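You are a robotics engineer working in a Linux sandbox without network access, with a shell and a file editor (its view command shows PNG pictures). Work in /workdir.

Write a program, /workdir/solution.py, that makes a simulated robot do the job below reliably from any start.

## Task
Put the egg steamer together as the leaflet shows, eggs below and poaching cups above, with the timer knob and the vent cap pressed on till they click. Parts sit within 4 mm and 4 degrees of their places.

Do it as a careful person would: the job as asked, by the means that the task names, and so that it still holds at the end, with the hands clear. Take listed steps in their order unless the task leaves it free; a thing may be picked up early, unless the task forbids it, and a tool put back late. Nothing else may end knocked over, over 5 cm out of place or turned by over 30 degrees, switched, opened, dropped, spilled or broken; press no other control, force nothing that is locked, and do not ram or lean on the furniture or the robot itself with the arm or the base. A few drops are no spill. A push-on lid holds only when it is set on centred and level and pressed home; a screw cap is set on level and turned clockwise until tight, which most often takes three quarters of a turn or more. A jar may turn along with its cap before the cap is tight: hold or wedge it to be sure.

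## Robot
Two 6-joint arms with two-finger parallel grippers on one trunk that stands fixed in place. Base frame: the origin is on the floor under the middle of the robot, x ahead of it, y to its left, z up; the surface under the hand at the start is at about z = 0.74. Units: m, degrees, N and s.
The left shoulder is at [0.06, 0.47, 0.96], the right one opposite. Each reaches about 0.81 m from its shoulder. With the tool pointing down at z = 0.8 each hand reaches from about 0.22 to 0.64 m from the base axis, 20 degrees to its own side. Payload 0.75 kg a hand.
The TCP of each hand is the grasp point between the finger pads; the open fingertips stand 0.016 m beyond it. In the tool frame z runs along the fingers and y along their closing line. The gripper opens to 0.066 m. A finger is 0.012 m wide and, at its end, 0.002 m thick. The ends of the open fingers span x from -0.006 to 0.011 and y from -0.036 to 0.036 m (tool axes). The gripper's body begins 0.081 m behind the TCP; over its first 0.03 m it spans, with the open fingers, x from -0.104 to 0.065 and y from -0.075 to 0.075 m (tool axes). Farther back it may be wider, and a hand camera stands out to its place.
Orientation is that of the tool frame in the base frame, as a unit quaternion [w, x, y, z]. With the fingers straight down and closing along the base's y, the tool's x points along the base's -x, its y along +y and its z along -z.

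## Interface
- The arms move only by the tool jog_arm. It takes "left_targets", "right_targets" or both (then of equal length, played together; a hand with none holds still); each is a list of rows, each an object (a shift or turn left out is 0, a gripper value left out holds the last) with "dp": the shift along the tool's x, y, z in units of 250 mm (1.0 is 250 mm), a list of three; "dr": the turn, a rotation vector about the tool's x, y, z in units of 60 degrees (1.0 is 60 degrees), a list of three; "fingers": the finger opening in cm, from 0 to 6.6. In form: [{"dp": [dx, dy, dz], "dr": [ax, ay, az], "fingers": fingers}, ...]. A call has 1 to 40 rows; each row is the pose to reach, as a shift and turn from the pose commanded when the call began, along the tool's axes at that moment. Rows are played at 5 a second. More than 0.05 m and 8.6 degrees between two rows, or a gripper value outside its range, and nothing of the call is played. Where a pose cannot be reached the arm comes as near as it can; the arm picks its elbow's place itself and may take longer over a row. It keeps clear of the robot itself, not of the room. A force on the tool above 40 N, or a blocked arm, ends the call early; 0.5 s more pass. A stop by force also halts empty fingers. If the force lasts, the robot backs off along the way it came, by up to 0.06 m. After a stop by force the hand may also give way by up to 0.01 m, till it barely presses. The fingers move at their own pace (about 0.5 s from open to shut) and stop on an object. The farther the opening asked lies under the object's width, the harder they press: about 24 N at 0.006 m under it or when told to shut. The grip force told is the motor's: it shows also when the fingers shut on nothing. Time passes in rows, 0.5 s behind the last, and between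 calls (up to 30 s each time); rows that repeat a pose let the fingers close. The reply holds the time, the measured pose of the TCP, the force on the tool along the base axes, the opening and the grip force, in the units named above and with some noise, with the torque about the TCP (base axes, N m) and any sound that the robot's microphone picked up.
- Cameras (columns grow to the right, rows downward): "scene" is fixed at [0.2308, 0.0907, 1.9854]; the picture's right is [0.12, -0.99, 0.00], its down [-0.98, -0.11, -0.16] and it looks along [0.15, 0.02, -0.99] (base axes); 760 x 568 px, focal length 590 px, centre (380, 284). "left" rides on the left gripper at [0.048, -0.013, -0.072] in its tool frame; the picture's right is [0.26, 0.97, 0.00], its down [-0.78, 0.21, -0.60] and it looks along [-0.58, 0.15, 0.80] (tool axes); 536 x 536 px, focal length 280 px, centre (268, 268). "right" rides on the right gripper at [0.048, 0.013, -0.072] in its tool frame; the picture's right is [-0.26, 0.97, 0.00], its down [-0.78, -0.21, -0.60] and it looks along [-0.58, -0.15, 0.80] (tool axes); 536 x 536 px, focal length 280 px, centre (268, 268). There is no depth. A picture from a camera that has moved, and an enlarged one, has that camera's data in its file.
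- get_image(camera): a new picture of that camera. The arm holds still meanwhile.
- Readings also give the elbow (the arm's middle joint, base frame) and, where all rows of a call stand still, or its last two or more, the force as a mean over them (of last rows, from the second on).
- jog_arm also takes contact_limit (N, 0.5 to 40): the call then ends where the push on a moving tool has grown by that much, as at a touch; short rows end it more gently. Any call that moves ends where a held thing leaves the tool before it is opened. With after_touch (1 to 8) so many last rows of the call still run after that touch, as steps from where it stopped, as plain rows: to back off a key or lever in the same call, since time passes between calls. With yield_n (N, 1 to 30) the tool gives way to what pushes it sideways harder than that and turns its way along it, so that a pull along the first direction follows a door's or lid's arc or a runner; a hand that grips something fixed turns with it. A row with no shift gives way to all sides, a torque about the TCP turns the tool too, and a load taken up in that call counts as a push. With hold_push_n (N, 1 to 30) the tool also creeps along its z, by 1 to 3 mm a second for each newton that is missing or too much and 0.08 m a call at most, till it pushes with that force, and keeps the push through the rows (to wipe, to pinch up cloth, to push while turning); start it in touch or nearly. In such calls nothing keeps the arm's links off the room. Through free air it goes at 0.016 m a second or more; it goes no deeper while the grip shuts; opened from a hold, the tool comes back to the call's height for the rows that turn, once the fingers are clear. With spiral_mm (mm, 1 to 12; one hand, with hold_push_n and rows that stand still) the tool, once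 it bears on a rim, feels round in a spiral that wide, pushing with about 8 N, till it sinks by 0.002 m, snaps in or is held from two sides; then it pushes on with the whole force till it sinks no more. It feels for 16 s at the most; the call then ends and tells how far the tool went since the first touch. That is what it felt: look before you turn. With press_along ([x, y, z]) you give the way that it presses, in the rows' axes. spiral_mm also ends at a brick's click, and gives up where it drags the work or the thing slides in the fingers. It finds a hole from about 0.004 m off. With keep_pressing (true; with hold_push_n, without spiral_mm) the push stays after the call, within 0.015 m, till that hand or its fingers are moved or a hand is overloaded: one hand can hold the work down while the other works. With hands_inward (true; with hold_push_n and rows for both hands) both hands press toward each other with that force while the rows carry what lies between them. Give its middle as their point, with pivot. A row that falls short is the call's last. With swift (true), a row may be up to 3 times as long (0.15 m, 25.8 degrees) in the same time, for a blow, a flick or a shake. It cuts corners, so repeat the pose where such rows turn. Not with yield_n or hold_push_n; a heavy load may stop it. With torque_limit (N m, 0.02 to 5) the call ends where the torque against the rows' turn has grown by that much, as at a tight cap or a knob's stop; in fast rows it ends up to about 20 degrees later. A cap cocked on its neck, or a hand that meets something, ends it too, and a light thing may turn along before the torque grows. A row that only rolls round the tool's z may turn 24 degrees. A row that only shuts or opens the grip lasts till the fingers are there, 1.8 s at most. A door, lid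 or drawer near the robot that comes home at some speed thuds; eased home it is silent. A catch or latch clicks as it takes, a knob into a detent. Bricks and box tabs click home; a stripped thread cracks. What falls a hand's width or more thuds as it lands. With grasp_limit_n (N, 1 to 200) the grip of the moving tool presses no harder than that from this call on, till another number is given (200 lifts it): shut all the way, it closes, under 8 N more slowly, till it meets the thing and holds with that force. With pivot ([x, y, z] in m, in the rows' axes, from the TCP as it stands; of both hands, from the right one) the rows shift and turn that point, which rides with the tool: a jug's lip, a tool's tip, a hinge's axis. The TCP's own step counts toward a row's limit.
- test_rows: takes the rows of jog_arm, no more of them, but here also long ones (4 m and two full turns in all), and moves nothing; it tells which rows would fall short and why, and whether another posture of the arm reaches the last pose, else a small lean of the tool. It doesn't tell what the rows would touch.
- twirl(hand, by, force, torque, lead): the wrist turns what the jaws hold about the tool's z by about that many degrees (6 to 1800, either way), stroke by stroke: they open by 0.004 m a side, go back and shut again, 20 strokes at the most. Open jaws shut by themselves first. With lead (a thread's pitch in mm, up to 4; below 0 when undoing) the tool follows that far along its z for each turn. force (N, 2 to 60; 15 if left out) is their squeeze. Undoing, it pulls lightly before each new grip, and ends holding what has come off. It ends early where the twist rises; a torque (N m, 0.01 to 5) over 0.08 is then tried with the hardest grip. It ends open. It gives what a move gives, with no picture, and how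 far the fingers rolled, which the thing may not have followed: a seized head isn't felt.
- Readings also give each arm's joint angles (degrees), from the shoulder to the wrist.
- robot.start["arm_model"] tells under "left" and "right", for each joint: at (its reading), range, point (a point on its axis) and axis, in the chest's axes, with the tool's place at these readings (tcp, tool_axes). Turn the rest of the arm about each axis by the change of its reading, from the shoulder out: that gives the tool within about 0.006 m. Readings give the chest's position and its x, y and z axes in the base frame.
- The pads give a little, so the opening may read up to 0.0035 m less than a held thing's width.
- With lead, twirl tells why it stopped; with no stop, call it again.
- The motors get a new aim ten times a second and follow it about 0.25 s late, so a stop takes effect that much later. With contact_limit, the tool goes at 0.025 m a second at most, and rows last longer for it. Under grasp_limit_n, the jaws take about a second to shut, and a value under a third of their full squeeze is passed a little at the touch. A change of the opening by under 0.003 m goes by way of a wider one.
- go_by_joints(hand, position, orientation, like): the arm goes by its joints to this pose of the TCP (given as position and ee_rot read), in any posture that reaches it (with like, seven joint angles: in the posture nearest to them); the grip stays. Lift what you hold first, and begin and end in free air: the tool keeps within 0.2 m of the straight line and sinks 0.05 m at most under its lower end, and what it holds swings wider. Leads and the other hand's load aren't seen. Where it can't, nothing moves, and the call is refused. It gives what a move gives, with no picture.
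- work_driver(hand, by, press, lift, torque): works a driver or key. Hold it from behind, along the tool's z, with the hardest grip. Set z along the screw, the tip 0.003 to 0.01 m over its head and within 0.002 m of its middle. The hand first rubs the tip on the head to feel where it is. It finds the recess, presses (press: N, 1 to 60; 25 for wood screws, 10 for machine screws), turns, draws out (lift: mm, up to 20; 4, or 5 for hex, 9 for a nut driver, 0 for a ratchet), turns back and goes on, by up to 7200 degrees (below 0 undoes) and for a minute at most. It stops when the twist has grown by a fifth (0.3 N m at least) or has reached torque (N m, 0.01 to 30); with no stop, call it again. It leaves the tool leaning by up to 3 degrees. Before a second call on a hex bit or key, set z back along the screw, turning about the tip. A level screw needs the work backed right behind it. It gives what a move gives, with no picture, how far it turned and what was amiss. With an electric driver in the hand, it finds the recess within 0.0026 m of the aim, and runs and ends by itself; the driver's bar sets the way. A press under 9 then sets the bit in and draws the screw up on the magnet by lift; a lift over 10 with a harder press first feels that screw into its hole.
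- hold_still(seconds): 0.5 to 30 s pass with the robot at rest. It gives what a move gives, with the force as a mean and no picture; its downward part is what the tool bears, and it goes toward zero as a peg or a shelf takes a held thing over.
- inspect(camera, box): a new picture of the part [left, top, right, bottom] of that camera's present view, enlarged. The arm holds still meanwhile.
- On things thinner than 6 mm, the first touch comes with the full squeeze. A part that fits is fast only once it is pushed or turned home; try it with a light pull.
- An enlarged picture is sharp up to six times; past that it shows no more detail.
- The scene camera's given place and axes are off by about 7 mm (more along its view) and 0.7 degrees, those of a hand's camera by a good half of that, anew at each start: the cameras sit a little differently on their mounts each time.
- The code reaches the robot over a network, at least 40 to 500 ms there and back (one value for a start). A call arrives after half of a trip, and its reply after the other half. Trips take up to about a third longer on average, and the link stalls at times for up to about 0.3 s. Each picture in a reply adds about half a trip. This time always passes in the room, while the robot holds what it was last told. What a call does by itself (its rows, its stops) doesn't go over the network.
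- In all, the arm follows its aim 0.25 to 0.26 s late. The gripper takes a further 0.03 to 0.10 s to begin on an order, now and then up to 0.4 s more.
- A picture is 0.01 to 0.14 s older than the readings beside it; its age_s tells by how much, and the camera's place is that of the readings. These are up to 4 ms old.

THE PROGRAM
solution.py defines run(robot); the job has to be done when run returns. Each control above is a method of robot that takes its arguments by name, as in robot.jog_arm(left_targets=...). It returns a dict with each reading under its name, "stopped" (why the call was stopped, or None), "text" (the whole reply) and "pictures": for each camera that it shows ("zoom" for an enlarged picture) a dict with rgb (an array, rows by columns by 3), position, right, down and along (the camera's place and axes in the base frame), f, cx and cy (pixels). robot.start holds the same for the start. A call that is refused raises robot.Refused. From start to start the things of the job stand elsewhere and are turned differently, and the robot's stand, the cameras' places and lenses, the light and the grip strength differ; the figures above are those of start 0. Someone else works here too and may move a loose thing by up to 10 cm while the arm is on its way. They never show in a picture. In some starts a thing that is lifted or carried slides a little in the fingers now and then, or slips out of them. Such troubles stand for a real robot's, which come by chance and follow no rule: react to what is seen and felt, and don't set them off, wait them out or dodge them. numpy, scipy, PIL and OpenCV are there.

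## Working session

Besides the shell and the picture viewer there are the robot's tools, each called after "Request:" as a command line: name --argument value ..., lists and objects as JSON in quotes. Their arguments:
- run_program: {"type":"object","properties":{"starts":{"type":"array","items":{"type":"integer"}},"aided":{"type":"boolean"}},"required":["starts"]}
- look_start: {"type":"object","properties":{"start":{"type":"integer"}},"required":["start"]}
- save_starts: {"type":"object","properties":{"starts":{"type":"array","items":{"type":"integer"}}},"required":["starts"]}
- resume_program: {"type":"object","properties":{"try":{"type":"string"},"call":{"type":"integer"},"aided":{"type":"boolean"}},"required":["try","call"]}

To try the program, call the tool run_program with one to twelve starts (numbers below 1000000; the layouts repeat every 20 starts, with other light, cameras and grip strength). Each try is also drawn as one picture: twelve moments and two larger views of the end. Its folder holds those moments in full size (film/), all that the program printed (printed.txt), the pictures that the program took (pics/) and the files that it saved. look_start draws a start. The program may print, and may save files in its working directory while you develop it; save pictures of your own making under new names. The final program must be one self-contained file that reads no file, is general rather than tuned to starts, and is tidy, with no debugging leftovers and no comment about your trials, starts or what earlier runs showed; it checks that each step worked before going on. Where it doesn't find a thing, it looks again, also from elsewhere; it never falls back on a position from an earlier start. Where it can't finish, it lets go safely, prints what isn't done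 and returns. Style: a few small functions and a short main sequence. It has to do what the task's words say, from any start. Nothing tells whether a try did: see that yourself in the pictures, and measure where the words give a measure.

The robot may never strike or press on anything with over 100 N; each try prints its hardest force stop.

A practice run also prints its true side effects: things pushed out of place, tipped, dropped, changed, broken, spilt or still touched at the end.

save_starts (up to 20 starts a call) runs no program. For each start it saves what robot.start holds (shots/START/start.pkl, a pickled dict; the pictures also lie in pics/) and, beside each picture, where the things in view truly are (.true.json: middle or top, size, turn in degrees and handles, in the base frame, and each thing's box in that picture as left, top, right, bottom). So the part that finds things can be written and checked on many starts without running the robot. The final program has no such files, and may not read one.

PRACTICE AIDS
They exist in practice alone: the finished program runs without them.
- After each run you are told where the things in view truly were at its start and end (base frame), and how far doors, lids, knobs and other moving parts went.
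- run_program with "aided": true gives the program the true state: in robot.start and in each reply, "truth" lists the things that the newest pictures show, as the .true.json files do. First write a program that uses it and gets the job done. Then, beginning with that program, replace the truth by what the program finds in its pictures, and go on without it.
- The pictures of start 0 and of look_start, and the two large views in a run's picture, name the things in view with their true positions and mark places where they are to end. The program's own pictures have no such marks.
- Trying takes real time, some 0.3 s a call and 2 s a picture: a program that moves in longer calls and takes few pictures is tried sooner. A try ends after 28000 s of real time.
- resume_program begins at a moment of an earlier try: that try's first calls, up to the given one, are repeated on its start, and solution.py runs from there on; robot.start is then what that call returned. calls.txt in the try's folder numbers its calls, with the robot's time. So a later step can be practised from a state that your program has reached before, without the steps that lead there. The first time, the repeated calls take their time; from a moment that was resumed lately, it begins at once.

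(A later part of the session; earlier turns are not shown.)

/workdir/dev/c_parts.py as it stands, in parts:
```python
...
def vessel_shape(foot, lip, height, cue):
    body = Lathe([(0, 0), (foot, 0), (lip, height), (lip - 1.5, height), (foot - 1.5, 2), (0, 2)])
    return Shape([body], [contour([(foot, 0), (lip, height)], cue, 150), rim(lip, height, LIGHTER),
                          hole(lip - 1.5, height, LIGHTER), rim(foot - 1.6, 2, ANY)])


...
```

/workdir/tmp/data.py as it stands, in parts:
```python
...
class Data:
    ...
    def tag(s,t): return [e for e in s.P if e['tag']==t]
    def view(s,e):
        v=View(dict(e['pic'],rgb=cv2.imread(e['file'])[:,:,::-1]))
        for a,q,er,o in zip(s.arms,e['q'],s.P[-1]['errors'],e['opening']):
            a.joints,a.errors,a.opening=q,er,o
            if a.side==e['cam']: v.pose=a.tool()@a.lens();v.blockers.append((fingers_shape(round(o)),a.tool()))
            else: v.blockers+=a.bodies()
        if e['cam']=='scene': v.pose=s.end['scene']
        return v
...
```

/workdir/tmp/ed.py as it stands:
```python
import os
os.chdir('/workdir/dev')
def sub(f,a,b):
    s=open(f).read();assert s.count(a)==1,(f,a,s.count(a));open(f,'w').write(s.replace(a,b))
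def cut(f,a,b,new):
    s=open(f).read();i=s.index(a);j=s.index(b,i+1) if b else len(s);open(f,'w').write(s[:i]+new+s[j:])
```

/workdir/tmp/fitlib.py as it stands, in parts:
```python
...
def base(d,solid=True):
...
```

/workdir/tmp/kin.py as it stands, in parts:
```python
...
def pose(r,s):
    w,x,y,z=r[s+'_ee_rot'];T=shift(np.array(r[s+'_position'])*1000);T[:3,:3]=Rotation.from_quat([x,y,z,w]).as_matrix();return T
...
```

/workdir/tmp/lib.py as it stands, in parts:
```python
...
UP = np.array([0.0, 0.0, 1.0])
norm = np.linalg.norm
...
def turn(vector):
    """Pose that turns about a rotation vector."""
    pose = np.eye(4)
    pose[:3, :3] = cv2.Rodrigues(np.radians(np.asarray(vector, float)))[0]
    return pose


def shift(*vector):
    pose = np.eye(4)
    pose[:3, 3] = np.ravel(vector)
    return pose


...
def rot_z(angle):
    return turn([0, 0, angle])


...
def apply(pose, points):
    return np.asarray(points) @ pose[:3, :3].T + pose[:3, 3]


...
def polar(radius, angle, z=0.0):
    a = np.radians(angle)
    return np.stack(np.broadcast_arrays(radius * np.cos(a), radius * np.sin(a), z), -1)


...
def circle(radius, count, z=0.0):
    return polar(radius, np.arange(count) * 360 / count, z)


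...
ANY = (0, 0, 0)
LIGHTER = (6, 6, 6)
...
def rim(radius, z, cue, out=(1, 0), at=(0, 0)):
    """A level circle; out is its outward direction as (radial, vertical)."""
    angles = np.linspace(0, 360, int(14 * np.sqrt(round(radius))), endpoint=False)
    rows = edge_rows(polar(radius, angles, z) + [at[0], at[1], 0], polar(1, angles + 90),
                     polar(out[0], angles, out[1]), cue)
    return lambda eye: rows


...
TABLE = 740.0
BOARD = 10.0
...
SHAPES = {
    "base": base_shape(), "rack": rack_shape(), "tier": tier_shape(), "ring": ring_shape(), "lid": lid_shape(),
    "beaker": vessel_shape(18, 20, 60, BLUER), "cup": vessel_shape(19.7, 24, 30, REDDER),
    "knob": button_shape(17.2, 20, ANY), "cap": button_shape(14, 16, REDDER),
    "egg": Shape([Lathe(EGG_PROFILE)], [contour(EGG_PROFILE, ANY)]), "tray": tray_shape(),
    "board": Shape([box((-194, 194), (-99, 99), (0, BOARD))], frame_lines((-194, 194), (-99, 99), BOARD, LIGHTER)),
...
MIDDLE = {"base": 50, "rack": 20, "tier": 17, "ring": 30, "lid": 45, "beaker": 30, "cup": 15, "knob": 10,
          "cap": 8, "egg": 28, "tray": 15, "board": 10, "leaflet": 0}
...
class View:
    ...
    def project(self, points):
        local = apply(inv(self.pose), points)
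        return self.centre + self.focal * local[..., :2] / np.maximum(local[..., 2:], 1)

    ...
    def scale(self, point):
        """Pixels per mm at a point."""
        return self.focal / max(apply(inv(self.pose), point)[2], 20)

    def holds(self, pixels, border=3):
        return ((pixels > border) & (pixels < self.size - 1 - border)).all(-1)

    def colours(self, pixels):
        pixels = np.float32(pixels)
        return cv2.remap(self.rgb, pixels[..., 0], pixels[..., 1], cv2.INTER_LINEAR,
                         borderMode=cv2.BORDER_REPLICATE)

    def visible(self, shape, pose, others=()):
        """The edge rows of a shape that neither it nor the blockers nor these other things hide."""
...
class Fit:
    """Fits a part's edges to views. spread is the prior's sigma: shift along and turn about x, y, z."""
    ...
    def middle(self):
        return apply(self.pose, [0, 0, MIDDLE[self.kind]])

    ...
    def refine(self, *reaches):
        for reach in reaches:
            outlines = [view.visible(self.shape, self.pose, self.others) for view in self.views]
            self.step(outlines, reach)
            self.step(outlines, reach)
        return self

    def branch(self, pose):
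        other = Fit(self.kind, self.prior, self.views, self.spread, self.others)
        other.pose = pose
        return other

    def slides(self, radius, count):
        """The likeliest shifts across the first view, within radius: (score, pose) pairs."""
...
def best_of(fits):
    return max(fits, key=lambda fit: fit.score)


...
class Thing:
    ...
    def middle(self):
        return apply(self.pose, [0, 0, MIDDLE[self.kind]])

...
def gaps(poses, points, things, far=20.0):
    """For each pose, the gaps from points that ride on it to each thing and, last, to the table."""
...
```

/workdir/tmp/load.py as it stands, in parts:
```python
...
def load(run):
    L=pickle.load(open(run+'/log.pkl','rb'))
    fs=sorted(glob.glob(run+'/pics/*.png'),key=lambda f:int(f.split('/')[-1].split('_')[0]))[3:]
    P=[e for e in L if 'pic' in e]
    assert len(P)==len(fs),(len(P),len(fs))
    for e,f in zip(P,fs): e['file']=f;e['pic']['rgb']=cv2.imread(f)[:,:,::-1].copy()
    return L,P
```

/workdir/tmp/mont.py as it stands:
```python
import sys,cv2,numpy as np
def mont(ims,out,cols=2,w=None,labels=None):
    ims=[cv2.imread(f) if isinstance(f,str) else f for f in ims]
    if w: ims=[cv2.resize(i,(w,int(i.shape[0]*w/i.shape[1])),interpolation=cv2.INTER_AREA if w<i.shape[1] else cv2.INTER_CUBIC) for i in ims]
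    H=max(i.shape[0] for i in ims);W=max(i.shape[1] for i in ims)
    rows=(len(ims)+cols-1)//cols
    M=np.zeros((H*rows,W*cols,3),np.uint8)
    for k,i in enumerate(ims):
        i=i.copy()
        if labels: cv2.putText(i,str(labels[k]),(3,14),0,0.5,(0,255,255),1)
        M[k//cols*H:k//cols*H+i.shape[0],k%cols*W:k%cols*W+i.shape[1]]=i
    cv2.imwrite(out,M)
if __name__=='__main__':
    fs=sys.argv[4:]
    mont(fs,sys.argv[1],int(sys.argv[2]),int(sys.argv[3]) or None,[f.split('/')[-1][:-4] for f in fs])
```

View /workdir/tmp/a.png

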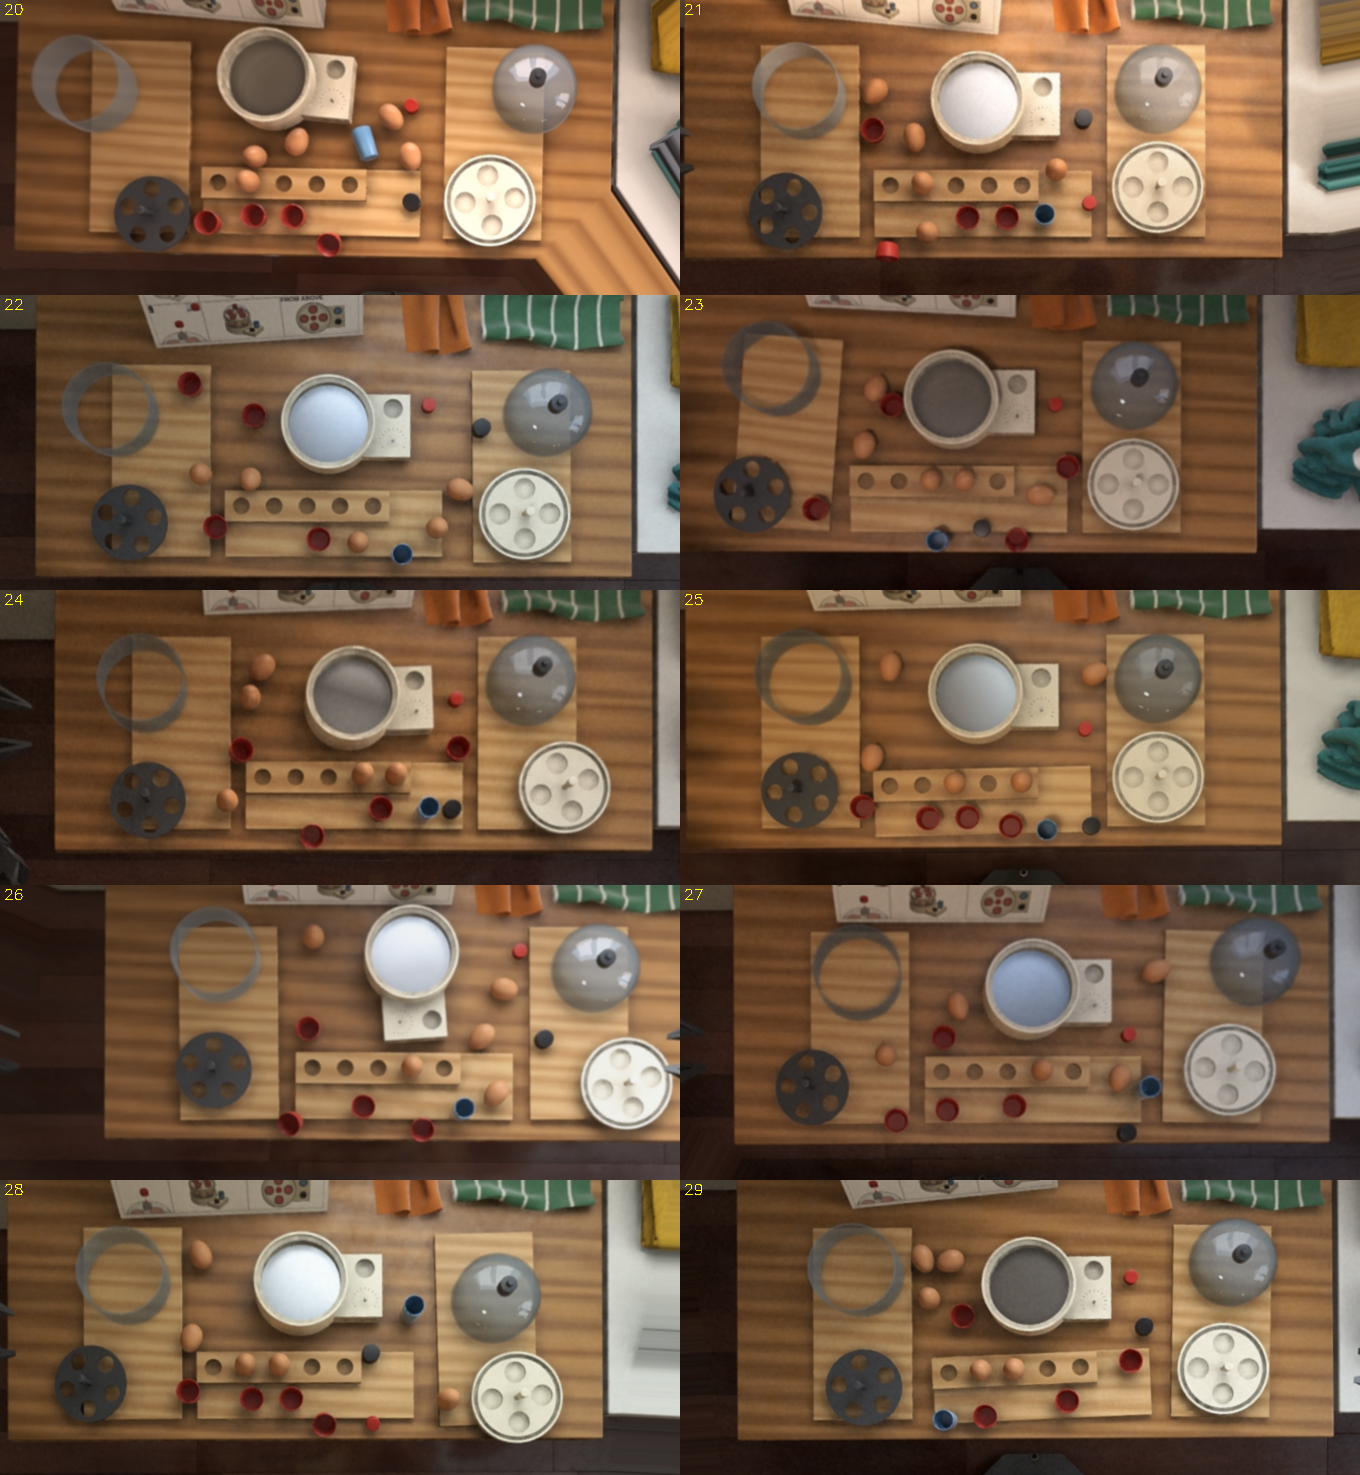

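View /workdir/tmp/b.png

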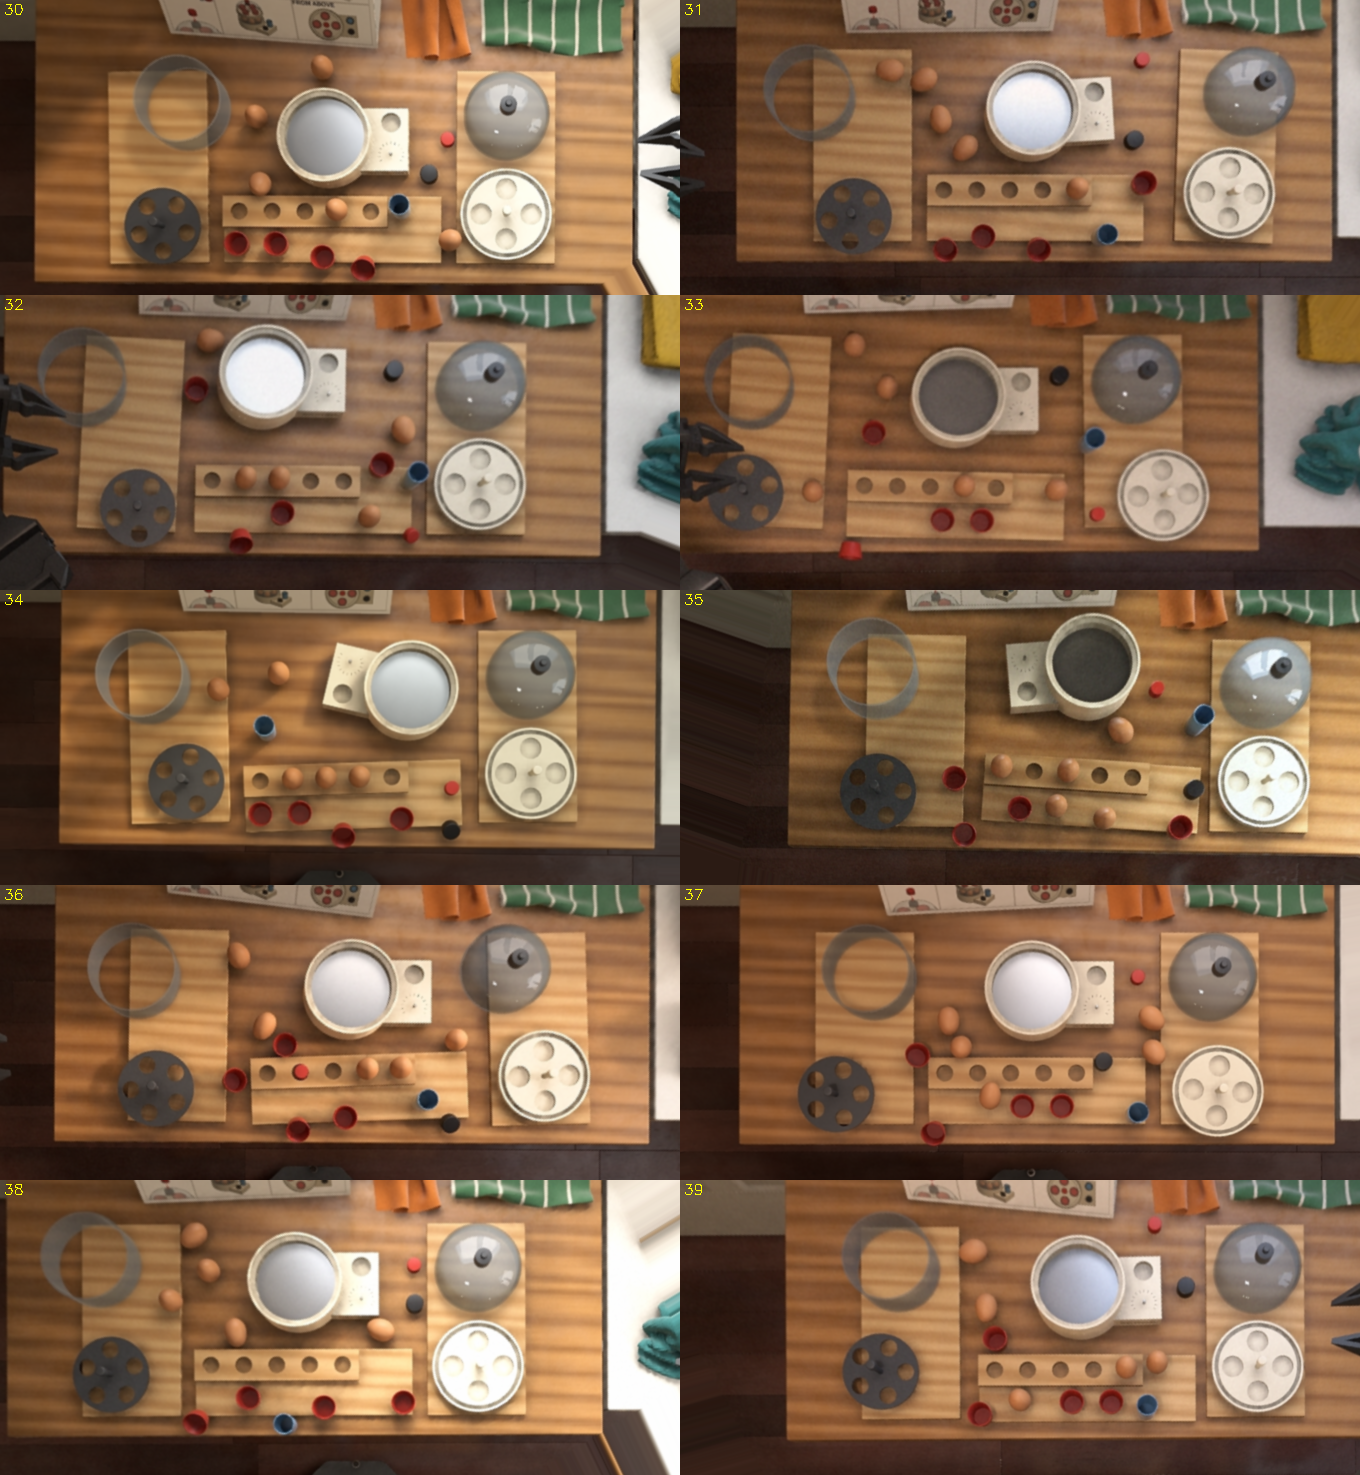

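```bash
cd /workdir/tmp; cat > v2.py <<'E'
from data import *
import collections
np.set_printoptions(precision=2)
S=collections.defaultdict(list)
KN={20:(411,202),21:(403,118),22:(481,132),23:(302,233),24:(452,219),25:(411,236),26:(543,154),27:(446,247),28:(371,173),29:(464,147),30:(429,174),31:(454,141),32:(393,76),33:(379,81),34:(451,240),35:(513,199),36:(450,238),37:(423,176),38:(414,124),39:(505,107)}
pickle.dump({n:np.array([790-2*r,680-2*c,765.]) for n,(c,r) in KN.items()},open('knobs.pkl','wb'))
for n in range(20,40):
    d=Data(n);v=d.view(d.tag('whole')[0])
    P=np.stack(np.broadcast_arrays(np.arange(300,700,8)[:,None],np.arange(-450,450,8)[None],745),-1).astype(float)
    f=lambda c:np.stack([np.log(c[...,0]/c[...,1]),np.log(c[...,2]/c[...,1]),np.log(c.sum(-1))],-1)
    wood=np.median(f(v.colours(v.project(P))).reshape(-1,3),0);S['wood'].append(wood)
    c,r=KN[n]
    for t in d.truth+[dict(kind='knob',c=np.array([790-2*r,680-2*c,765.]))]:
        k=t['kind'];c=t['c']
        R,z={'base':(87,33),'tier':(70,-11),'rack':(25,-14),'lid':(62,-10),'ring':(84,30)}.get(k,(9,0))
        if k=='base': c=d.base.pose[:3,3]+[0,0,32]
        S[k].append(np.median(f(v.colours(v.project(c+circle(R,24,z))[None]))[0],0)-wood)
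    if n<23: print([ (d.view(e).size,round(d.view(e).scale(d.base.middle),2)) for e in d.tag('tile')+d.tag('whole')[:1]+d.tag('part')[3:6]])
for k,a in S.items(): a=np.array(a);print(k,len(a),a.mean(0),a.std(0),a.min(0),a.max(0))
print(sorted((t['kind'],t['tilt'],int(t['c'][2])) for n in range(20,40) for t in Data(n).truth if t['tilt']>1))
E
python v2.py
```

```text
[(array([760, 568]), np.float64(0.9)), (array([760, 568]), np.float64(0.73)), (array([760, 568]), np.float64(0.85)), (array([760, 568]), np.float64(0.5)), (array([760, 568]), np.float64(2.27)), (array([536, 536]), np.float64(2.86)), (array([536, 536]), np.float64(2.24))]
[(array([760, 568]), np.float64(0.88)), (array([760, 568]), np.float64(0.91)), (array([760, 568]), np.float64(0.93)), (array([760, 568]), np.float64(0.51)), (array([760, 568]), np.float64(2.29)), (array([536, 536]), np.float64(2.69)), (array([536, 536]), np.float64(2.37))]
[(array([760, 568]), np.float64(1.03)), (array([760, 568]), np.float64(1.03)), (array([760, 568]), np.float64(1.03)), (array([760, 568]), np.float64(0.53)), (array([760, 568]), np.float64(2.35)), (array([536, 536]), np.float64(2.82)), (array([536, 536]), np.float64(2.55))]
wood 20 [ 0.28 -0.35  5.86] [0.04 0.05 0.12] [ 0.21 -0.42  5.58] [ 0.34 -0.26  6.11]
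base 20 [-0.21  0.23  0.51] [0.02 0.03 0.08] [-0.24  0.18  0.42] [-0.18  0.28  0.71]
rack 20 [-0.23  0.32 -0.59] [0.02 0.04 0.14] [-0.28  0.24 -0.88] [-0.16  0.4  -0.4 ]
egg 100 [ 0.12 -0.05  0.07] [0.03 0.04 0.13] [ 0.05 -0.14 -0.2 ] [0.2  0.03 0.35]
ring 20 [-0.09  0.15 -0.2 ] [0.02 0.04 0.12] [-0.16  0.06 -0.51] [-0.05  0.22  0.07]
tier 20 [-0.24  0.26  0.65] [0.03 0.05 0.1 ] [-0.33  0.18  0.52] [-0.2   0.4   0.92]
cup 80 [ 0.55  0.25 -0.73] [0.13 0.04 0.24] [ 0.32  0.12 -1.29] [ 0.95  0.31 -0.08]
lid 20 [-0.23  0.3   0.14] [0.02 0.04 0.14] [-0.29  0.24 -0.09] [-0.19  0.39  0.53]
beaker 20 [-0.55  0.56 -0.72] [0.07 0.04 0.39] [-0.65  0.49 -1.32] [-0.39  0.66  0.41]
cap 20 [ 0.67  0.23 -0.08] [0.11 0.04 0.14] [ 0.53  0.11 -0.47] [0.85 0.31 0.07]
knob 20 [-0.24  0.35 -0.61] [0.03 0.03 0.24] [-0.3   0.3  -1.13] [-0.19  0.42 -0.27]
[('beaker', 89, 758), ('cap', 27, 753), ('cap', 38, 753), ('cup', 2, 765), ('cup', 6, 764), ('cup', 17, 762), ('cup', 18, 759), ('cup', 18, 760), ('cup', 20, 759), ('cup', 20, 760), ('cup', 21, 759), ('cup', 21, 759), ('cup', 21, 759), ('cup', 21, 760), ('cup', 22, 761), ('cup', 25, 760), ('cup', 26, 761), ('cup', 27, 761), ('cup', 27, 762), ('cup', 28, 761), ('cup', 30, 761), ('cup', 30, 762), ('cup', 56, 762), ('cup', 84, 761), ('cup', 86, 761), ('egg', 17, 766), ('egg', 17, 767), ('egg', 27, 769), ('egg', 29, 766), ('egg', 39, 766), ('egg', 45, 765), ('egg', 56, 773), ('egg', 62, 763), ('egg', 83, 760), ('egg', 85, 760), ('egg', 87, 761), ('egg', 89, 759), ('egg', 89, 759), ('egg', 89, 759), ('egg', 89, 759), ('egg', 89, 759), ('egg', 89, 759), ('egg', 89, 759), ('egg', 89, 760), ('egg', 89, 760), ('egg', 89, 760), ('egg', 89, 760), ('egg', 89, 760), ('egg', 89, 760), ('egg', 89, 760), ('egg', 89, 760), ('egg', 89, 760), ('egg', 89, 760), ('egg',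 89, 760), ('egg', 89, 760), ('egg', 89, 760), ('egg', 89, 760), ('egg', 89, 760), ('egg', 89, 769), ('egg', 89, 769), ('egg', 89, 770), ('egg', 103, 760), ('egg', 105, 759), ('egg', 105, 759), ('egg', 105, 759), ('egg', 105, 760), ('egg', 105, 760), ('egg', 105, 760), ('egg', 105, 760), ('egg', 105, 760), ('egg', 105, 760), ('egg', 105, 769), ('lid', 6, 794), ('rack', 7, 779), ('rack', 8, 777), ('rack', 8, 778), ('rack', 8, 778)]
```

```bash
cd /workdir && cat > dev/h_find.py <<'E'
# ---------------------------------------------------------------- finding the parts

# How each part shows from above: the least and greatest radius of its outline, the circle (radius, height
# over its middle) on which its colour is taken, and that colour against the wood as log R/G, log B/G, log sum.
LOOKS = {
    "base": ((78, 92), (87, 15), (-0.21, 0.23, 0.5)), "rack": ((73, 77), (25, -3), (-0.23, 0.32, -0.6)),
    "tier": ((88, 93), (74, 0), (-0.24, 0.26, 0.65)), "ring": ((80, 87), (84, 30), (-0.09, 0.15, -0.2)),
    "lid": ((82, 92), (62, -10), (-0.23, 0.3, 0.15)), "egg": ((20, 29), (9, 0), (0.12, -0.05, 0.07)),
    "cup": ((17, 27), (9, 0), (0.58, 0.24, -0.65)), "beaker": ((18, 32), (9, 0), (-0.55, 0.56, -0.5)),
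    "cap": ((12, 17), (6, 0), (0.67, 0.23, -0.1)), "knob": ((15, 21), (9, 0), (-0.24, 0.35, -0.65)),
}
SYMMETRY = {"base": 360, "rack": 72, "tier": 90}
FURNITURE = ("board", "tray")
WORKTOP = np.stack(np.meshgrid(np.arange(200.0, 800, 2), np.arange(-720.0, 720, 2), [TABLE], indexing="ij"), -1)[:, :, 0]


def of_kind(things, *kinds):
    return [thing for thing in things if thing.kind in kinds]


def tints(colours):
    return np.log(np.stack([colours[..., 0] / colours[..., 1], colours[..., 2] / colours[..., 1], colours.sum(-1)], -1))


def attitudes(kind):
    """The ways in which a part may rest, as turns about its middle."""
    if kind in FURNITURE:
        return [rot_z(angle) for angle in range(-9, 10, 3)]
    leans = {"egg": (50, 95), "cup": (25, 85), "beaker": (89,), "cap": (30, 90), "knob": (25, 90)}.get(kind, ())
    return ([rot_z(angle) for angle in range(0, SYMMETRY.get(kind, 1), 12)]
            + [turn(polar(lean, angle)) for lean in leans for angle in range(0, 360, 90 if lean < 60 else 45)])


def resting(kind, spot, attitude, things):
    """The pose of a part let down over this spot until it meets the table or a board."""
    pose = shift(spot[0], spot[1], 0) @ attitude @ shift(0, 0, -MIDDLE[kind])
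    pose[2, 3] += TABLE - apply(pose, SHAPES[kind].skin)[:, 2].min()
    if kind in (*FURNITURE, "base"):
        return pose
    poses = [shift(0, 0, z) @ pose for z in (0, BOARD, 12.5, 22)]
    return poses[np.argmax(gaps(poses, SHAPES[kind].skin, of_kind(things, *FURNITURE)).min(1) > -3)]


class Survey:
    """The scene camera's pictures of the table, and the search for parts in them."""

    def __init__(self, eyes):
        halves = [[(x, side * y, z) for x in (240, 740) for y in (-45, 500) for z in (TABLE, TABLE + 50)] for side in (-1, 1)]
        self.whole = eyes.view("scene")
        self.views = [self.whole] + [view for half in halves if (view := eyes.view("scene", np.array(half)))]
        self.wood = np.median(self.tints(WORKTOP[50:250:4, 135:585:4]), axis=(0, 1))

    def tints(self, points):
        return tints(self.whole.colours(self.whole.project(points)))

    def sharpest(self, kind, spot):
        outline = spot + circle(SHAPES[kind].radius, 8)
        fitting = [view for view in self.views if view.holds(view.project(outline)).all()]
        return max(fitting, key=lambda view: view.focal, default=self.whole)

    def likeness(self, kind, middles):
        """How well the colour at these places suits the part, from 0 to 1."""
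        if kind not in LOOKS:
            return np.ones(len(middles))
        _, (radius, z), tint = LOOKS[kind]
        seen = np.median(self.tints(np.array(middles)[:, None] + circle(radius, 16, z)), axis=1) - self.wood
        spread = np.array([0.06, 0.1, 0.45]) + np.array([0.4, 0.15, 0.9]) * abs(tint[0])
        return np.exp(-0.5 * (((seen - tint) / spread) ** 2).sum(1) ** 2)

    def roundness(self, kind, plan):
        (least, greatest), _, _ = LOOKS[kind]
        picture = 10 * np.sqrt(self.whole.colours(self.whole.project(plan)))
        along_x, along_y = np.gradient(picture, axis=(0, 1))
        votes = np.zeros(plan.shape[:2], np.float32)
        for way in np.float32(circle(1, 24)[:12, :2]):
            slope = norm(way[0] * along_x + way[1] * along_y, axis=2)
            for side in (-1, 1):
                steps = {tuple(np.int32(np.round(side * way * r / 2))) for r in range(least, greatest + 1)}
                best = np.max([np.roll(slope, step, (0, 1)) for step in steps], axis=0)
                votes += best / (best + 6) / 24
        return cv2.GaussianBlur(votes, (0, 0), 1)

    def spots(self, kind, things, count):
        """The likeliest places of a part that no known thing takes up."""
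        if kind in FURNITURE:
            xs, ys = ((510,), (-500, -380, -260, 260, 380, 500)) if kind == "board" else ((410,), (-100, 0, 100, 200))
            return [np.array([x, y, TABLE]) for x in xs for y in ys if vacant(kind, np.array([x, y, TABLE]), things)]
        plan = WORKTOP + UP * (MIDDLE[kind] + 5)
        votes = self.roundness(kind, plan + UP * LOOKS[kind][1][1])
        peaks = votes >= cv2.dilate(votes, np.ones((9, 9)))
        order = np.argsort(-votes[peaks] * self.likeness(kind, plan[peaks]))
        return list(itertools.islice((spot for spot in plan[peaks][order] if vacant(kind, spot, things)), count))

    def start(self, kind, pose, things):
        """A fit that is free to slide over the table and to lean as far as the part can."""
        small = SHAPES[kind].radius < 50
        height, lean = (0.1, 0.01) if kind in FURNITURE else (3, 20 if small else 1)
        view = self.sharpest(kind, apply(pose, SHAPES[kind].centre))
        return Fit(kind, pose, [view], [30, 30, height, lean, lean, 20], things)

    def fit_at(self, kind, spot, things):
        starts = [self.start(kind, resting(kind, spot, attitude, things), things) for attitude in attitudes(kind)]
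        radius, count = (75, 3) if kind in FURNITURE else (9, 1)
        slid = sorted(((vote, fit.branch(pose)) for fit in starts for vote, pose in fit.slides(radius, count)),
                      key=lambda pair: -pair[0])
        return best_of([fit.refine(5, 3, 2) for _, fit in slid[:4]])

    def merit(self, fit):
        return fit.score * self.likeness(fit.kind, [fit.middle])[0]

    def find(self, kind, count, things):
        """Up to count more things of a kind."""
        fits = [self.fit_at(kind, spot, things) for spot in self.spots(kind, things, 2 * count + 1)]
        found = []
        for fit in sorted(fits, key=self.merit, reverse=True):
            if len(found) < count and self.merit(fit) > 0.1 and vacant(kind, fit.middle, things + found):
                found.append(Thing(kind, fit.pose))
                found[-1].score = self.merit(fit)
        return found


def vacant(kind, spot, things):
    """Whether a part's middle can be at this spot for the known things."""
    for thing in things:
        apart = norm((spot - thing.middle)[:2])
        if kind == thing.kind and apart < SHAPES[kind].radius:
            return False
        if kind in LOOKS and thing.kind in LOOKS and apart < 0.6 * LOOKS[kind][0][0] + LOOKS[thing.kind][0][0]:
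            return False
    return True


E
cd tmp; cat > t1.py <<'E'
from data import *
class FE:
    def __init__(s,d): s.d=d
    def view(s,c,p=None): return s.d.view(s.d.tag('whole')[0]) if p is None else None
KN=pickle.load(open('knobs.pkl','rb'))
for n in map(int,sys.argv[1:]):
    d=Data(n);S=Survey(FE(d));S.views+=[d.view(e) for e in d.tag('tile')];things=[];out=[];T=[]
    for kind,c in dict(base=1,tray=1,board=2,tier=1,rack=1,lid=1,ring=1,cup=4,beaker=1,cap=1,knob=1,egg=5).items():
        t0=time.time();F=S.find(kind,c,things);T.append(time.time()-t0);things+=F;s=kind+':'
        for f in F:
            cs=[t['c'] for t in d.truth if t['kind']==kind] if kind!='knob' else [KN[n]]
            e=min([norm((apply(f.pose,f.shape.centre)-c)[:2]) for c in cs],default=0);s+=' %d'%(100*f.score)+('(%d!)'%e if e>5 else '')
        if len(F)<c: s+=' MISSING'
        if os.environ.get('NEXT'): s+=' [%s]'%','.join('%d'%(100*f.score) for f in S.find(kind,1,things))
        out.append(s)
    print(n,' '.join(out),round(sum(T)),flush=True)
    pickle.dump([(t.kind,t.pose) for t in things],open(f'found{n}.pkl','wb'))
print(np.array(T))
E
cat > par.sh <<'E'
#!/bin/bash
# par.sh script : run on starts 20..39 in two halves
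cd /workdir/tmp; cat ../dev/[a-w]_*.py > lib.py; export NOCAT=1 OMP_NUM_THREADS=1 OPENBLAS_NUM_THREADS=1
python $1 $(seq 20 29) > o1.txt 2>&1 & python $1 $(seq 30 39) > o2.txt 2>&1; wait; cat o1.txt o2.txt
E
chmod +x par.sh; NEXT=1 ./par.sh t1.py
```

```text
20 base: 70 [23] tray: 60 [] board: 58 44 [] tier: 66 [] rack: 46(5!) [] lid: 57(5!) [14] ring: 20 [] cup: 45 40 37 32 [] beaker: 16 [15] cap: 45 [] knob: 71 [] egg: 55 42 23(214!) 22(168!) 21(84!) [21] 10
21 base: 52(50!) [33] tray: 69 [] board: 73 43 [] tier: 75 [10] rack: 50 [] lid: 70 [13] ring: 18(6!) [] cup: 42 36 35 33 [] beaker: 26 [] cap: 67 [] knob: 66 [20] egg: 67 60 59 58 56 [29] 9
22 base: 56(56!) [41] tray: 75 [] board: 59 41 [] tier: 75 [10] rack: 51 [13] lid: 51 [17] ring: MISSING [] cup: 42 34 33(5!) 31 [] beaker: 34 [] cap: 65 [] knob: 69 [29] egg: 65 60 58 57 48 [22] 10
23 base: 56(60!) [30] tray: 54 [] board: 63 53 [31] tier: 75 [11] rack: 38 [11] lid: 62 [17] ring: 27 [] cup: 43 37 37 31 [] beaker: 32(9!) [19] cap: 56 [] knob: 61 [43] egg: 55 45 42 41 37 [22] 10
24 base: 50 [28] tray: 58 [] board: 49 48 [] tier: 74 [10] rack: 51 [37] lid: 60 [] ring: 29 [] cup: 28(5!) 27 15 MISSING [] beaker: 31 [12] cap: 64 [25] knob: 73 [59] egg: 67 63 59 48 46 [30] 9
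25 base: 56(59!) [35] tray: 54 [] board: 69 58 [] tier: 76 [] rack: 49 [19] lid: 70 [] ring: MISSING [] cup: 39 35 23 21 [] beaker: 41 [] cap: 71 [] knob: 68 [47] egg: 58 58 56 44 43 [20] 10
26 base: 53(70!) [33] tray: 64 [] board: 55 48 [15] tier: 69 [10] rack: 53 [] lid: 59 [14] ring: 32 [] cup: 36 30 29 25(398!) [17] beaker: 26 [] cap: 18(579!) [] knob: 75 [47] egg: 59 58 54 24(336!) 19(407!) [22] 10
27 base: 51(55!) [29] tray: 62 [] board: 57 53 [] tier: 73 [] rack: 44 [11] lid: 22 [] ring: MISSING [] cup: 30 28 27 26 [] beaker: 48 [] cap: 70 [] knob: 69(5!) [29] egg: 52 51 39 36 22(123!) [20] 9
28 base: 50 [16] tray: 61 [] board: 52 42 [] tier: 76 [18] rack: 50 [] lid: 72 [] ring: MISSING [] cup: 39 37 35 32 [] beaker: 21(23!) [] cap: 48 [] knob: 61 [17] egg: 55 52 50 50 47 [18] 9
29 base: 60(55!) [30] tray: 59 [] board: 60 43 [] tier: 76 [] rack: 38 [17] lid: 59 [11] ring: 29 [] cup: 39 35 33 24 [] beaker: 50 [] cap: 53 [] knob: 62 [34] egg: 68 65 49 26(196!) 24(128!) [19] 9
[1.3 0.8 1.  0.7 0.7 0.2 0.2 1.4 0.6 0.3 0.4 1.4]
30 base: 52(31!) [37] tray: 70 [] board: 72 57 [] tier: 80 [10] rack: 54 [29] lid: 76 [] ring: 42 [] cup: 42(5!) 35 34 24(301!) [22] beaker: 28 [] cap: 22(325!) [] knob: 71 [] egg: 68 66 66 56 48 [25] 10
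31 base: 70 [13] tray: 66 [] board: 62 58 [] tier: 77 [10] rack: 56 [] lid: 58 [15] ring: MISSING [] cup: 38 37 34 28 [] beaker: 36 [] cap: 70 [] knob: 73 [26] egg: 61 56 49 48 22(249!) [21] 10
32 base: 50 [35] tray: 59 [] board: 63 56 [] tier: 71 [12] rack: 48 [] lid: 63 [12] ring: MISSING [] cup: 29 29 27 11(149!) [] beaker: 28 [] cap: 21(347!) [] knob: 60 [16] egg: 57 51 23(66!) 21(135!) 21(83!) [20] 10
33 base: 54(39!) [34] tray: 62 [] board: 56 47 [33] tier: 73 [] rack: 51 [17] lid: 64 [12] ring: 27 [] cup: 35 30 27 26 [] beaker: 34(5!) [] cap: 74 [] knob: 70(7!) [56] egg: 54 54 41 40 35 [21] 10
34 base: 54(26!) [30] tray: 49 [] board: 56 50 [] tier: 74 [] rack: 56 [] lid: 69 [10] ring: 34 [] cup: 35 35 32 30 [10] beaker: 39 [] cap: 74 [] knob: 64 [54] egg: 68 59 54 52 43 [20] 10
35 base: 67 [19] tray: 55 [15] board: 50 46 [16] tier: MISSING [] rack: 45(6!) [10] lid: 11(66!) [13] ring: 18 [] cup: 33 31 28(10!) 26 [] beaker: MISSING [] cap: 46 [] knob: 64 [39] egg: 62 58 50 48 42 [26] 9
36 base: 31(420!) [23] tray: 57 [] board: 66 48 [] tier: 14(423!) [] rack: 55 [10] lid: 60 [14] ring: 35 [] cup: 36 34 33 32 [] beaker: 32(10!) [] cap: 48 [] knob: 67 [43] egg: 66 65 64 64 60 [21] 10
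37 base: 57(50!) [30] tray: 76 [] board: 55 51 [] tier: 75 [] rack: 54 [] lid: 70 [10] ring: 39 [] cup: 36 36 30 27 [] beaker: 27(11!) [] cap: 69 [] knob: 62 [14] egg: 53 53 53 51 43 [16] 9
38 base: 53(59!) [29] tray: 73 [] board: 71 51 [] tier: 57 [] rack: 49 [22] lid: 74 [11] ring: MISSING [] cup: 39 32 28 25 [] beaker: 36 [] cap: 71 [] knob: 70 [29] egg: 66 64 60 44 18(191!) [16] 9
39 base: 54(55!) [27] tray: 69 [] board: 71 62 [] tier: 75 [] rack: 56(6!) [17] lid: 70 [] ring: MISSING [] cup: 35 34 28 24 [] beaker: 32 [] cap: 67 [15] knob: 62 [53] egg: 66 57 56 56 46 [23] 10
[1.5 0.8 1.  0.8 0.7 0.2 0.2 1.5 0.5 0.5 0.4 1.5]
```

```bash
cd /workdir/tmp; cat > v3.py <<'E'
from data import *
ims=[];lab=[]
def crop(v,c,r,items=()):
    p=v.project(c);s=v.scale(c);k=110/(r*s)
    M=np.float32([[k,0,110-k*p[0]],[0,k,110-k*p[1]]]);im=cv2.warpAffine(np.uint8(np.clip(v.rgb-8,0,255))[:,:,::-1].copy(),M,(220,220),flags=cv2.INTER_CUBIC)
    for kind,pose in items:
        for q in v.project(apply(pose,v.visible(SHAPES[kind],pose)[::2,:3])): cv2.circle(im,tuple(np.int32((M@[*q,1])*16)),8,(0,255,0),-1,cv2.LINE_AA,4)
    return im
if __name__=='__main__':
  for a in sys.argv[1:]:
    n,kind=a.split(':');n=int(n);d=Data(n);V=[d.view(e) for e in d.tag('tile')+d.tag('whole')[:1]];F=pickle.load(open(f'found{n}.pkl','rb'))
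    for t in d.truth:
        if t['kind']==kind:
            r=SHAPES[kind].radius+12;v=[v for v in V if v.holds(v.project(t['c']+circle(r-12,8))).all() or v is V[-1]][0]
            ims.append(crop(v,t['c'],r,[f for f in F if f[0] not in FURNITURE]));lab.append(a)
  mont(ims,'a.png',7,220,lab)
E
rm a.png; python v3.py 20:egg 20:beaker 28:beaker 24:cup 35:beaker 36:beaker 26:cap 32:egg 30:cap 35:tier 22:ring 25:ring 27:ring 28:ring 31:ring 38:ring 27:lid
```

```text
(no output)
```

View /workdir/tmp/a.png

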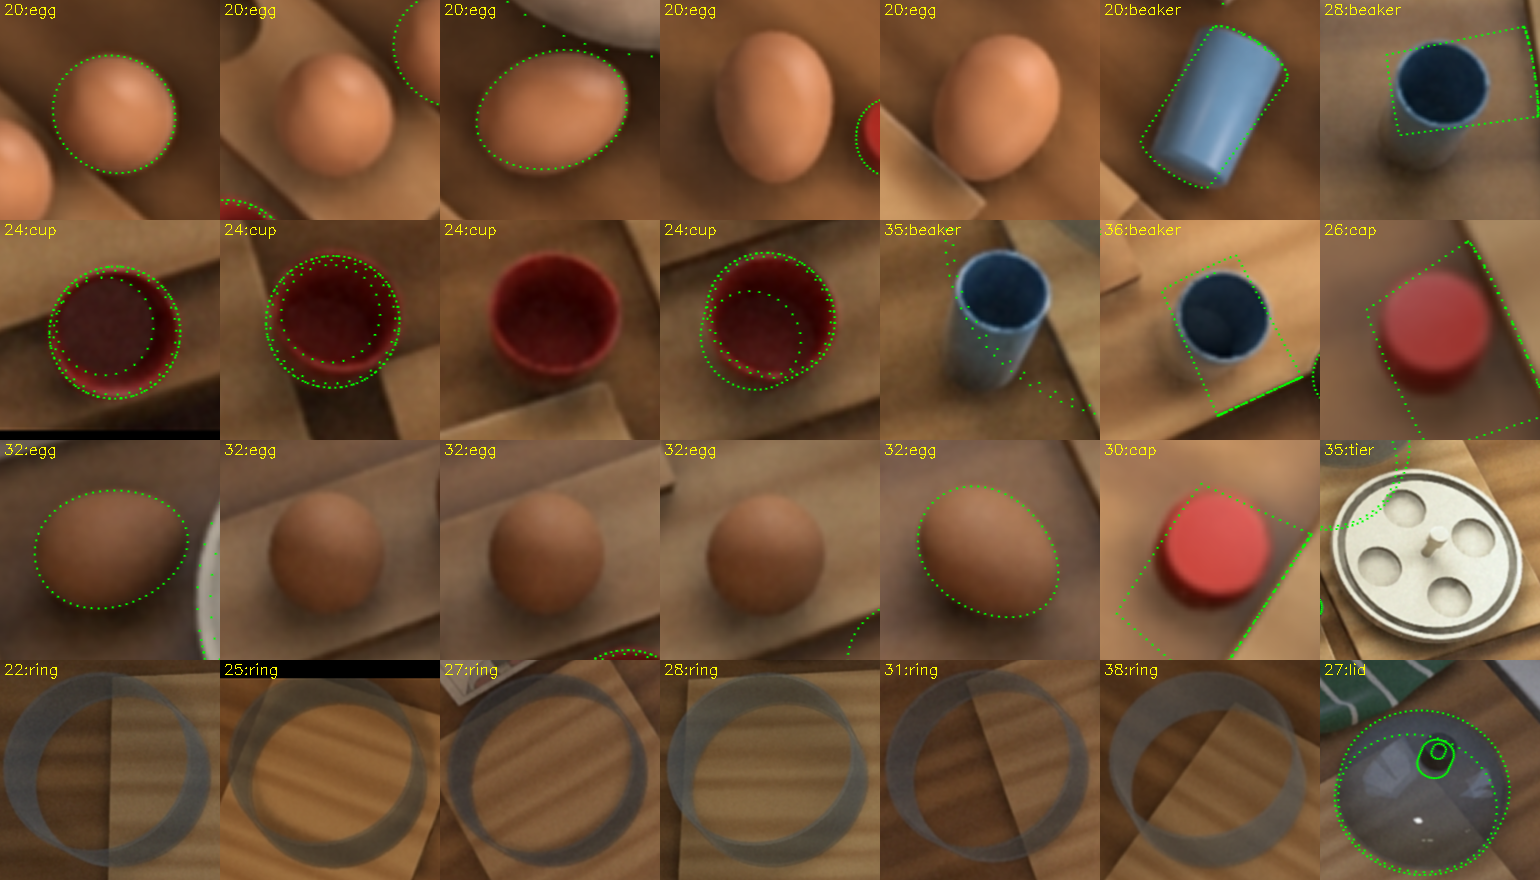

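```bash
cd /workdir/tmp; cat > e1.py <<'E'
from ed import *
f='h_find.py'
sub(f,'"ring": ((80, 87), (84, 30), (-0.09, 0.15, -0.2))','"ring": ((80, 87), (84, 0), (-0.12, 0.19, -0.2))')
sub(f,'''            slope = norm(way[0] * along_x + way[1] * along_y, axis=2)
''','''            slope = np.maximum(norm(way[0] * along_x + way[1] * along_y, axis=2)
                               - norm(way[1] * along_x - way[0] * along_y, axis=2), 0)
''')
sub(f,'best / (best + 6) / 24','best / (best + 2) / 24')
cut(f,'    def fit_at','    def merit','''    def fit_at(self, kind, spot, things):
        starts = [self.start(kind, resting(kind, spot, attitude, things), things) for attitude in attitudes(kind)]
        fits = [fit.branch(fit.slides(0.3 * fit.shape.radius, 1)[0][1]).refine(6, 3) for fit in starts]
        return best_of(fits).refine(4, 2)

''')
cut(f,'    def find','def vacant','''    def find(self, kinds, things):
        """More things of these kinds, as many of each as it is listed, or fewer."""
        fits = [self.fit_at(kind, spot, things)
                for kind in sorted(set(kinds)) for spot in self.spots(kind, things, kinds.count(kind) + 2)]
        found = []
        for fit in sorted(fits, key=self.merit, reverse=True):
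            if len(of_kind(found, fit.kind)) < kinds.count(fit.kind) and vacant(fit.kind, fit.middle, things + found):
                if self.merit(fit) > 0.1:
                    found.append(Thing(fit.kind, fit.pose))
                    found[-1].score = self.merit(fit)
        return found


''')
sub(f,'range(-9, 10, 3)','range(-8, 9, 4)')
sub('c_parts.py','rim(lip, height, LIGHTER),','rim(lip, height, ANY),')
E
python e1.py; cat > t1.py <<'E'
from data import *
class FE:
    def __init__(s,d): s.d=d
    def view(s,c,p=None): return s.d.view(s.d.tag('whole')[0]) if p is None else None
KN=pickle.load(open('knobs.pkl','rb'))
for n in map(int,sys.argv[1:]):
    d=Data(n);S=Survey(FE(d));S.views+=[d.view(e) for e in d.tag('tile')];things=[];out=[];T=[]
    for kinds in (['tray','board','board'],['base','tier','rack','lid','ring'],['cup']*4+['beaker','cap','knob']+['egg']*5):
        t0=time.time();F=S.find(kinds,things);T.append(time.time()-t0);things+=F
        for kind in dict.fromkeys(kinds):
            s=kind+':'
            for f in of_kind(F,kind):
                cs=[t['c'] for t in d.truth if t['kind']==kind] if kind!='knob' else [KN[n]]
                e=min([norm((apply(f.pose,f.shape.centre)-c)[:2]) for c in cs],default=0);s+=' %d'%(100*f.score)+('(%d!)'%e if e>5 else '')
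            if len(of_kind(F,kind))<kinds.count(kind): s+=' MISSING'
            if os.environ.get('NEXT'): s+=' [%s]'%','.join('%d'%(100*f.score) for f in S.find([kind],things))
            out.append(s)
    print(n,' '.join(out),round(sum(T)),flush=True)
    pickle.dump([(t.kind,t.pose) for t in things],open(f'found{n}.pkl','wb'))
print(np.array(T))
E
NEXT=1 ./par.sh t1.py
```

```text
20 tray: 60 [] board: 58 44 [] base: 70 [14] tier: 66 [12] rack: 46(5!) [] lid: 57(5!) [21] ring: MISSING [] cup: 45 43 38 35 [] beaker: 28 [23] cap: 45 [] knob: 73 [31] egg: 64 53 50 23(214!) 23(44!) [23] 14
21 tray: 69 [] board: 73 43 [] base: 53(44!) [19] tier: 75 [10] rack: 51 [] lid: 58 [] ring: 25 [] cup: 55 45 39 35 [] beaker: 32 [] cap: 66 [] knob: 67 [22] egg: 67 60 59 58 19(452!) [21] 14
22 tray: 75 [] board: 59 41 [] base: 57(56!) [14] tier: 75 [10] rack: 51 [13] lid: 61 [17] ring: 34 [] cup: 54 49(5!) 48 42 [] beaker: 43 [] cap: 65 [] knob: 68 [29] egg: 65 60 58 49 42 [21] 14
23 tray: 54 [] board: 63 53 [15] base: 57(38!) [18] tier: 75 [14] rack: 50 [] lid: 62 [16] ring: 25 [] cup: 52 50 43 36 [] beaker: 42(9!) [] cap: 56 [] knob: 59 [37] egg: 56 45 42 39 38 [25] 14
24 tray: 58 [] board: 49 48 [] base: 53(59!) [15] tier: 74 [] rack: 51 [35] lid: 60 [12] ring: 29 [] cup: 29(5!) 27 25 22 [] beaker: 35 [11] cap: 64 [] knob: 69(6!) [] egg: 67 63 59 48 46 [25] 14
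25 tray: 55 [] board: 69 58 [] base: 56(59!) [12] tier: 76 [] rack: 54 [11] lid: 52 [10] ring: MISSING [] cup: 45 43 38(5!) 28(7!) [] beaker: 43 [11] cap: 70 [] knob: 69 [47] egg: 59 58 56 50 40 [18] 14
26 tray: 64 [] board: 55 48 [] base: 67 [16] tier: 69 [] rack: 53 [] lid: 59 [16] ring: 19 [] cup: 37 31(5!) 29(8!) 20(6!) [] beaker: 33 [] cap: 69 [] knob: 69(6!) [] egg: 59 58 51 50 24(8!) [19] 15
27 tray: 62 [] board: 57 53 [] base: 53(59!) [14] tier: 73 [] rack: 46 [12] lid: 22 [] ring: MISSING [] cup: 44(5!) 43 41 35 [] beaker: 47 [] cap: 70 [] knob: 66(5!) [35] egg: 52 51 37 35 19(75!) [39] 13
28 tray: 61 [] board: 52 42 [] base: 52(49!) [43] tier: 76 [] rack: 50 [] lid: 56 [11] ring: MISSING [26] cup: 44 43 43 38 [] beaker: 23(6!) [] cap: 48 [] knob: 52 [20] egg: 68 63 48 24(5!) 20(122!) [19] 14
29 tray: 59 [] board: 59 43 [] base: 60(55!) [15] tier: 76 [] rack: 50 [17] lid: 59 [12] ring: 29 [] cup: 38(5!) 38(7!) 36(5!) 34 [] beaker: 48 [13] cap: 53 [] knob: 62 [36] egg: 68 65 51 49 48 [26] 14
[1.4 7.8 5.2]
30 tray: 68 [] board: 72 56 [] base: 55(31!) [15] tier: 80 [11] rack: 54(5!) [21] lid: 60 [16] ring: 44 [] cup: 47(7!) 38 33 28 [] beaker: 36 [] cap: 70 [] knob: 67 [] egg: 68 66 66 56 48 [28] 15
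31 tray: 65 [] board: 62 58 [] base: 54(60!) [13] tier: 77 [11] rack: 56 [11] lid: 58 [14] ring: MISSING [] cup: 53 42 40 39(5!) [] beaker: 44 [] cap: 70 [] knob: 74 [43] egg: 61 56 48 39 22(127!) [49] 14
32 tray: 59 [] board: 62 55 [] base: 49(49!) [13] tier: 71 [13] rack: 48 [] lid: 63 [13] ring: MISSING [] cup: 40 39(6!) 38 MISSING [] beaker: MISSING [] cap: 50 [21] knob: 56 [15] egg: 58 51 23(66!) 21(127!) 19(166!) [21] 14
33 tray: 62 [18] board: 56 47 [38] base: 55(58!) [16] tier: 73 [] rack: 51 [15] lid: 48 [] ring: 26 [] cup: 44(5!) 43 37 37 [] beaker: 40(5!) [] cap: 74 [] knob: 70(7!) [48] egg: 54 53 47 41 35 [20] 14
34 tray: 49 [] board: 56 49 [] base: 55(55!) [15] tier: 74 [12] rack: 56 [11] lid: 71 [14] ring: 33 [] cup: 51(5!) 49 47(5!) 39 [] beaker: 46 [] cap: 74 [] knob: 64 [53] egg: 69 60 54 49 39(5!) [19] 14
35 tray: 55 [] board: 50 46 [] base: 66 [23] tier: MISSING [10] rack: 45(6!) [12] lid: 34(8!) [15] ring: 12 [] cup: 48 45 36(12!) 28 [] beaker: 40 [] cap: 50 [] knob: 61 [14] egg: 62 58 57 48 42 [28] 14
36 tray: 57 [] board: 63 47 [] base: 57(39!) [13] tier: 79 [10] rack: 55 [13] lid: 60 [15] ring: 34 [] cup: 45 41 37 36 [] beaker: 41(12!) [] cap: 48 [] knob: 67 [38] egg: 67 65 64 64 59 [25] 15
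37 tray: 73 [] board: 55 51 [] base: 57(50!) [14] tier: 75 [10] rack: 54 [] lid: 55 [10] ring: MISSING [] cup: 45 45 43 43(5!) [] beaker: 36 [] cap: 69 [] knob: 61 [14] egg: 56 54 54 52 43 [20] 14
38 tray: 73 [] board: 71 51 [] base: 53(38!) [24] tier: 57 [] rack: 49 [] lid: 74 [11] ring: 24 [] cup: 54 48 43 30 [] beaker: 36 [] cap: 71 [] knob: 70 [30] egg: 66 64 60 44 20(130!) [20] 14
39 tray: 66 [] board: 71 62 [] base: 55(44!) [15] tier: 75 [11] rack: 56(6!) [17] lid: 52 [10] ring: 37 [] cup: 48(6!) 46(5!) 41 36 [] beaker: 40 [] cap: 67 [] knob: 58 [44] egg: 66 58 57 56 50 [25] 14
[1.5 7.4 5.3]
```

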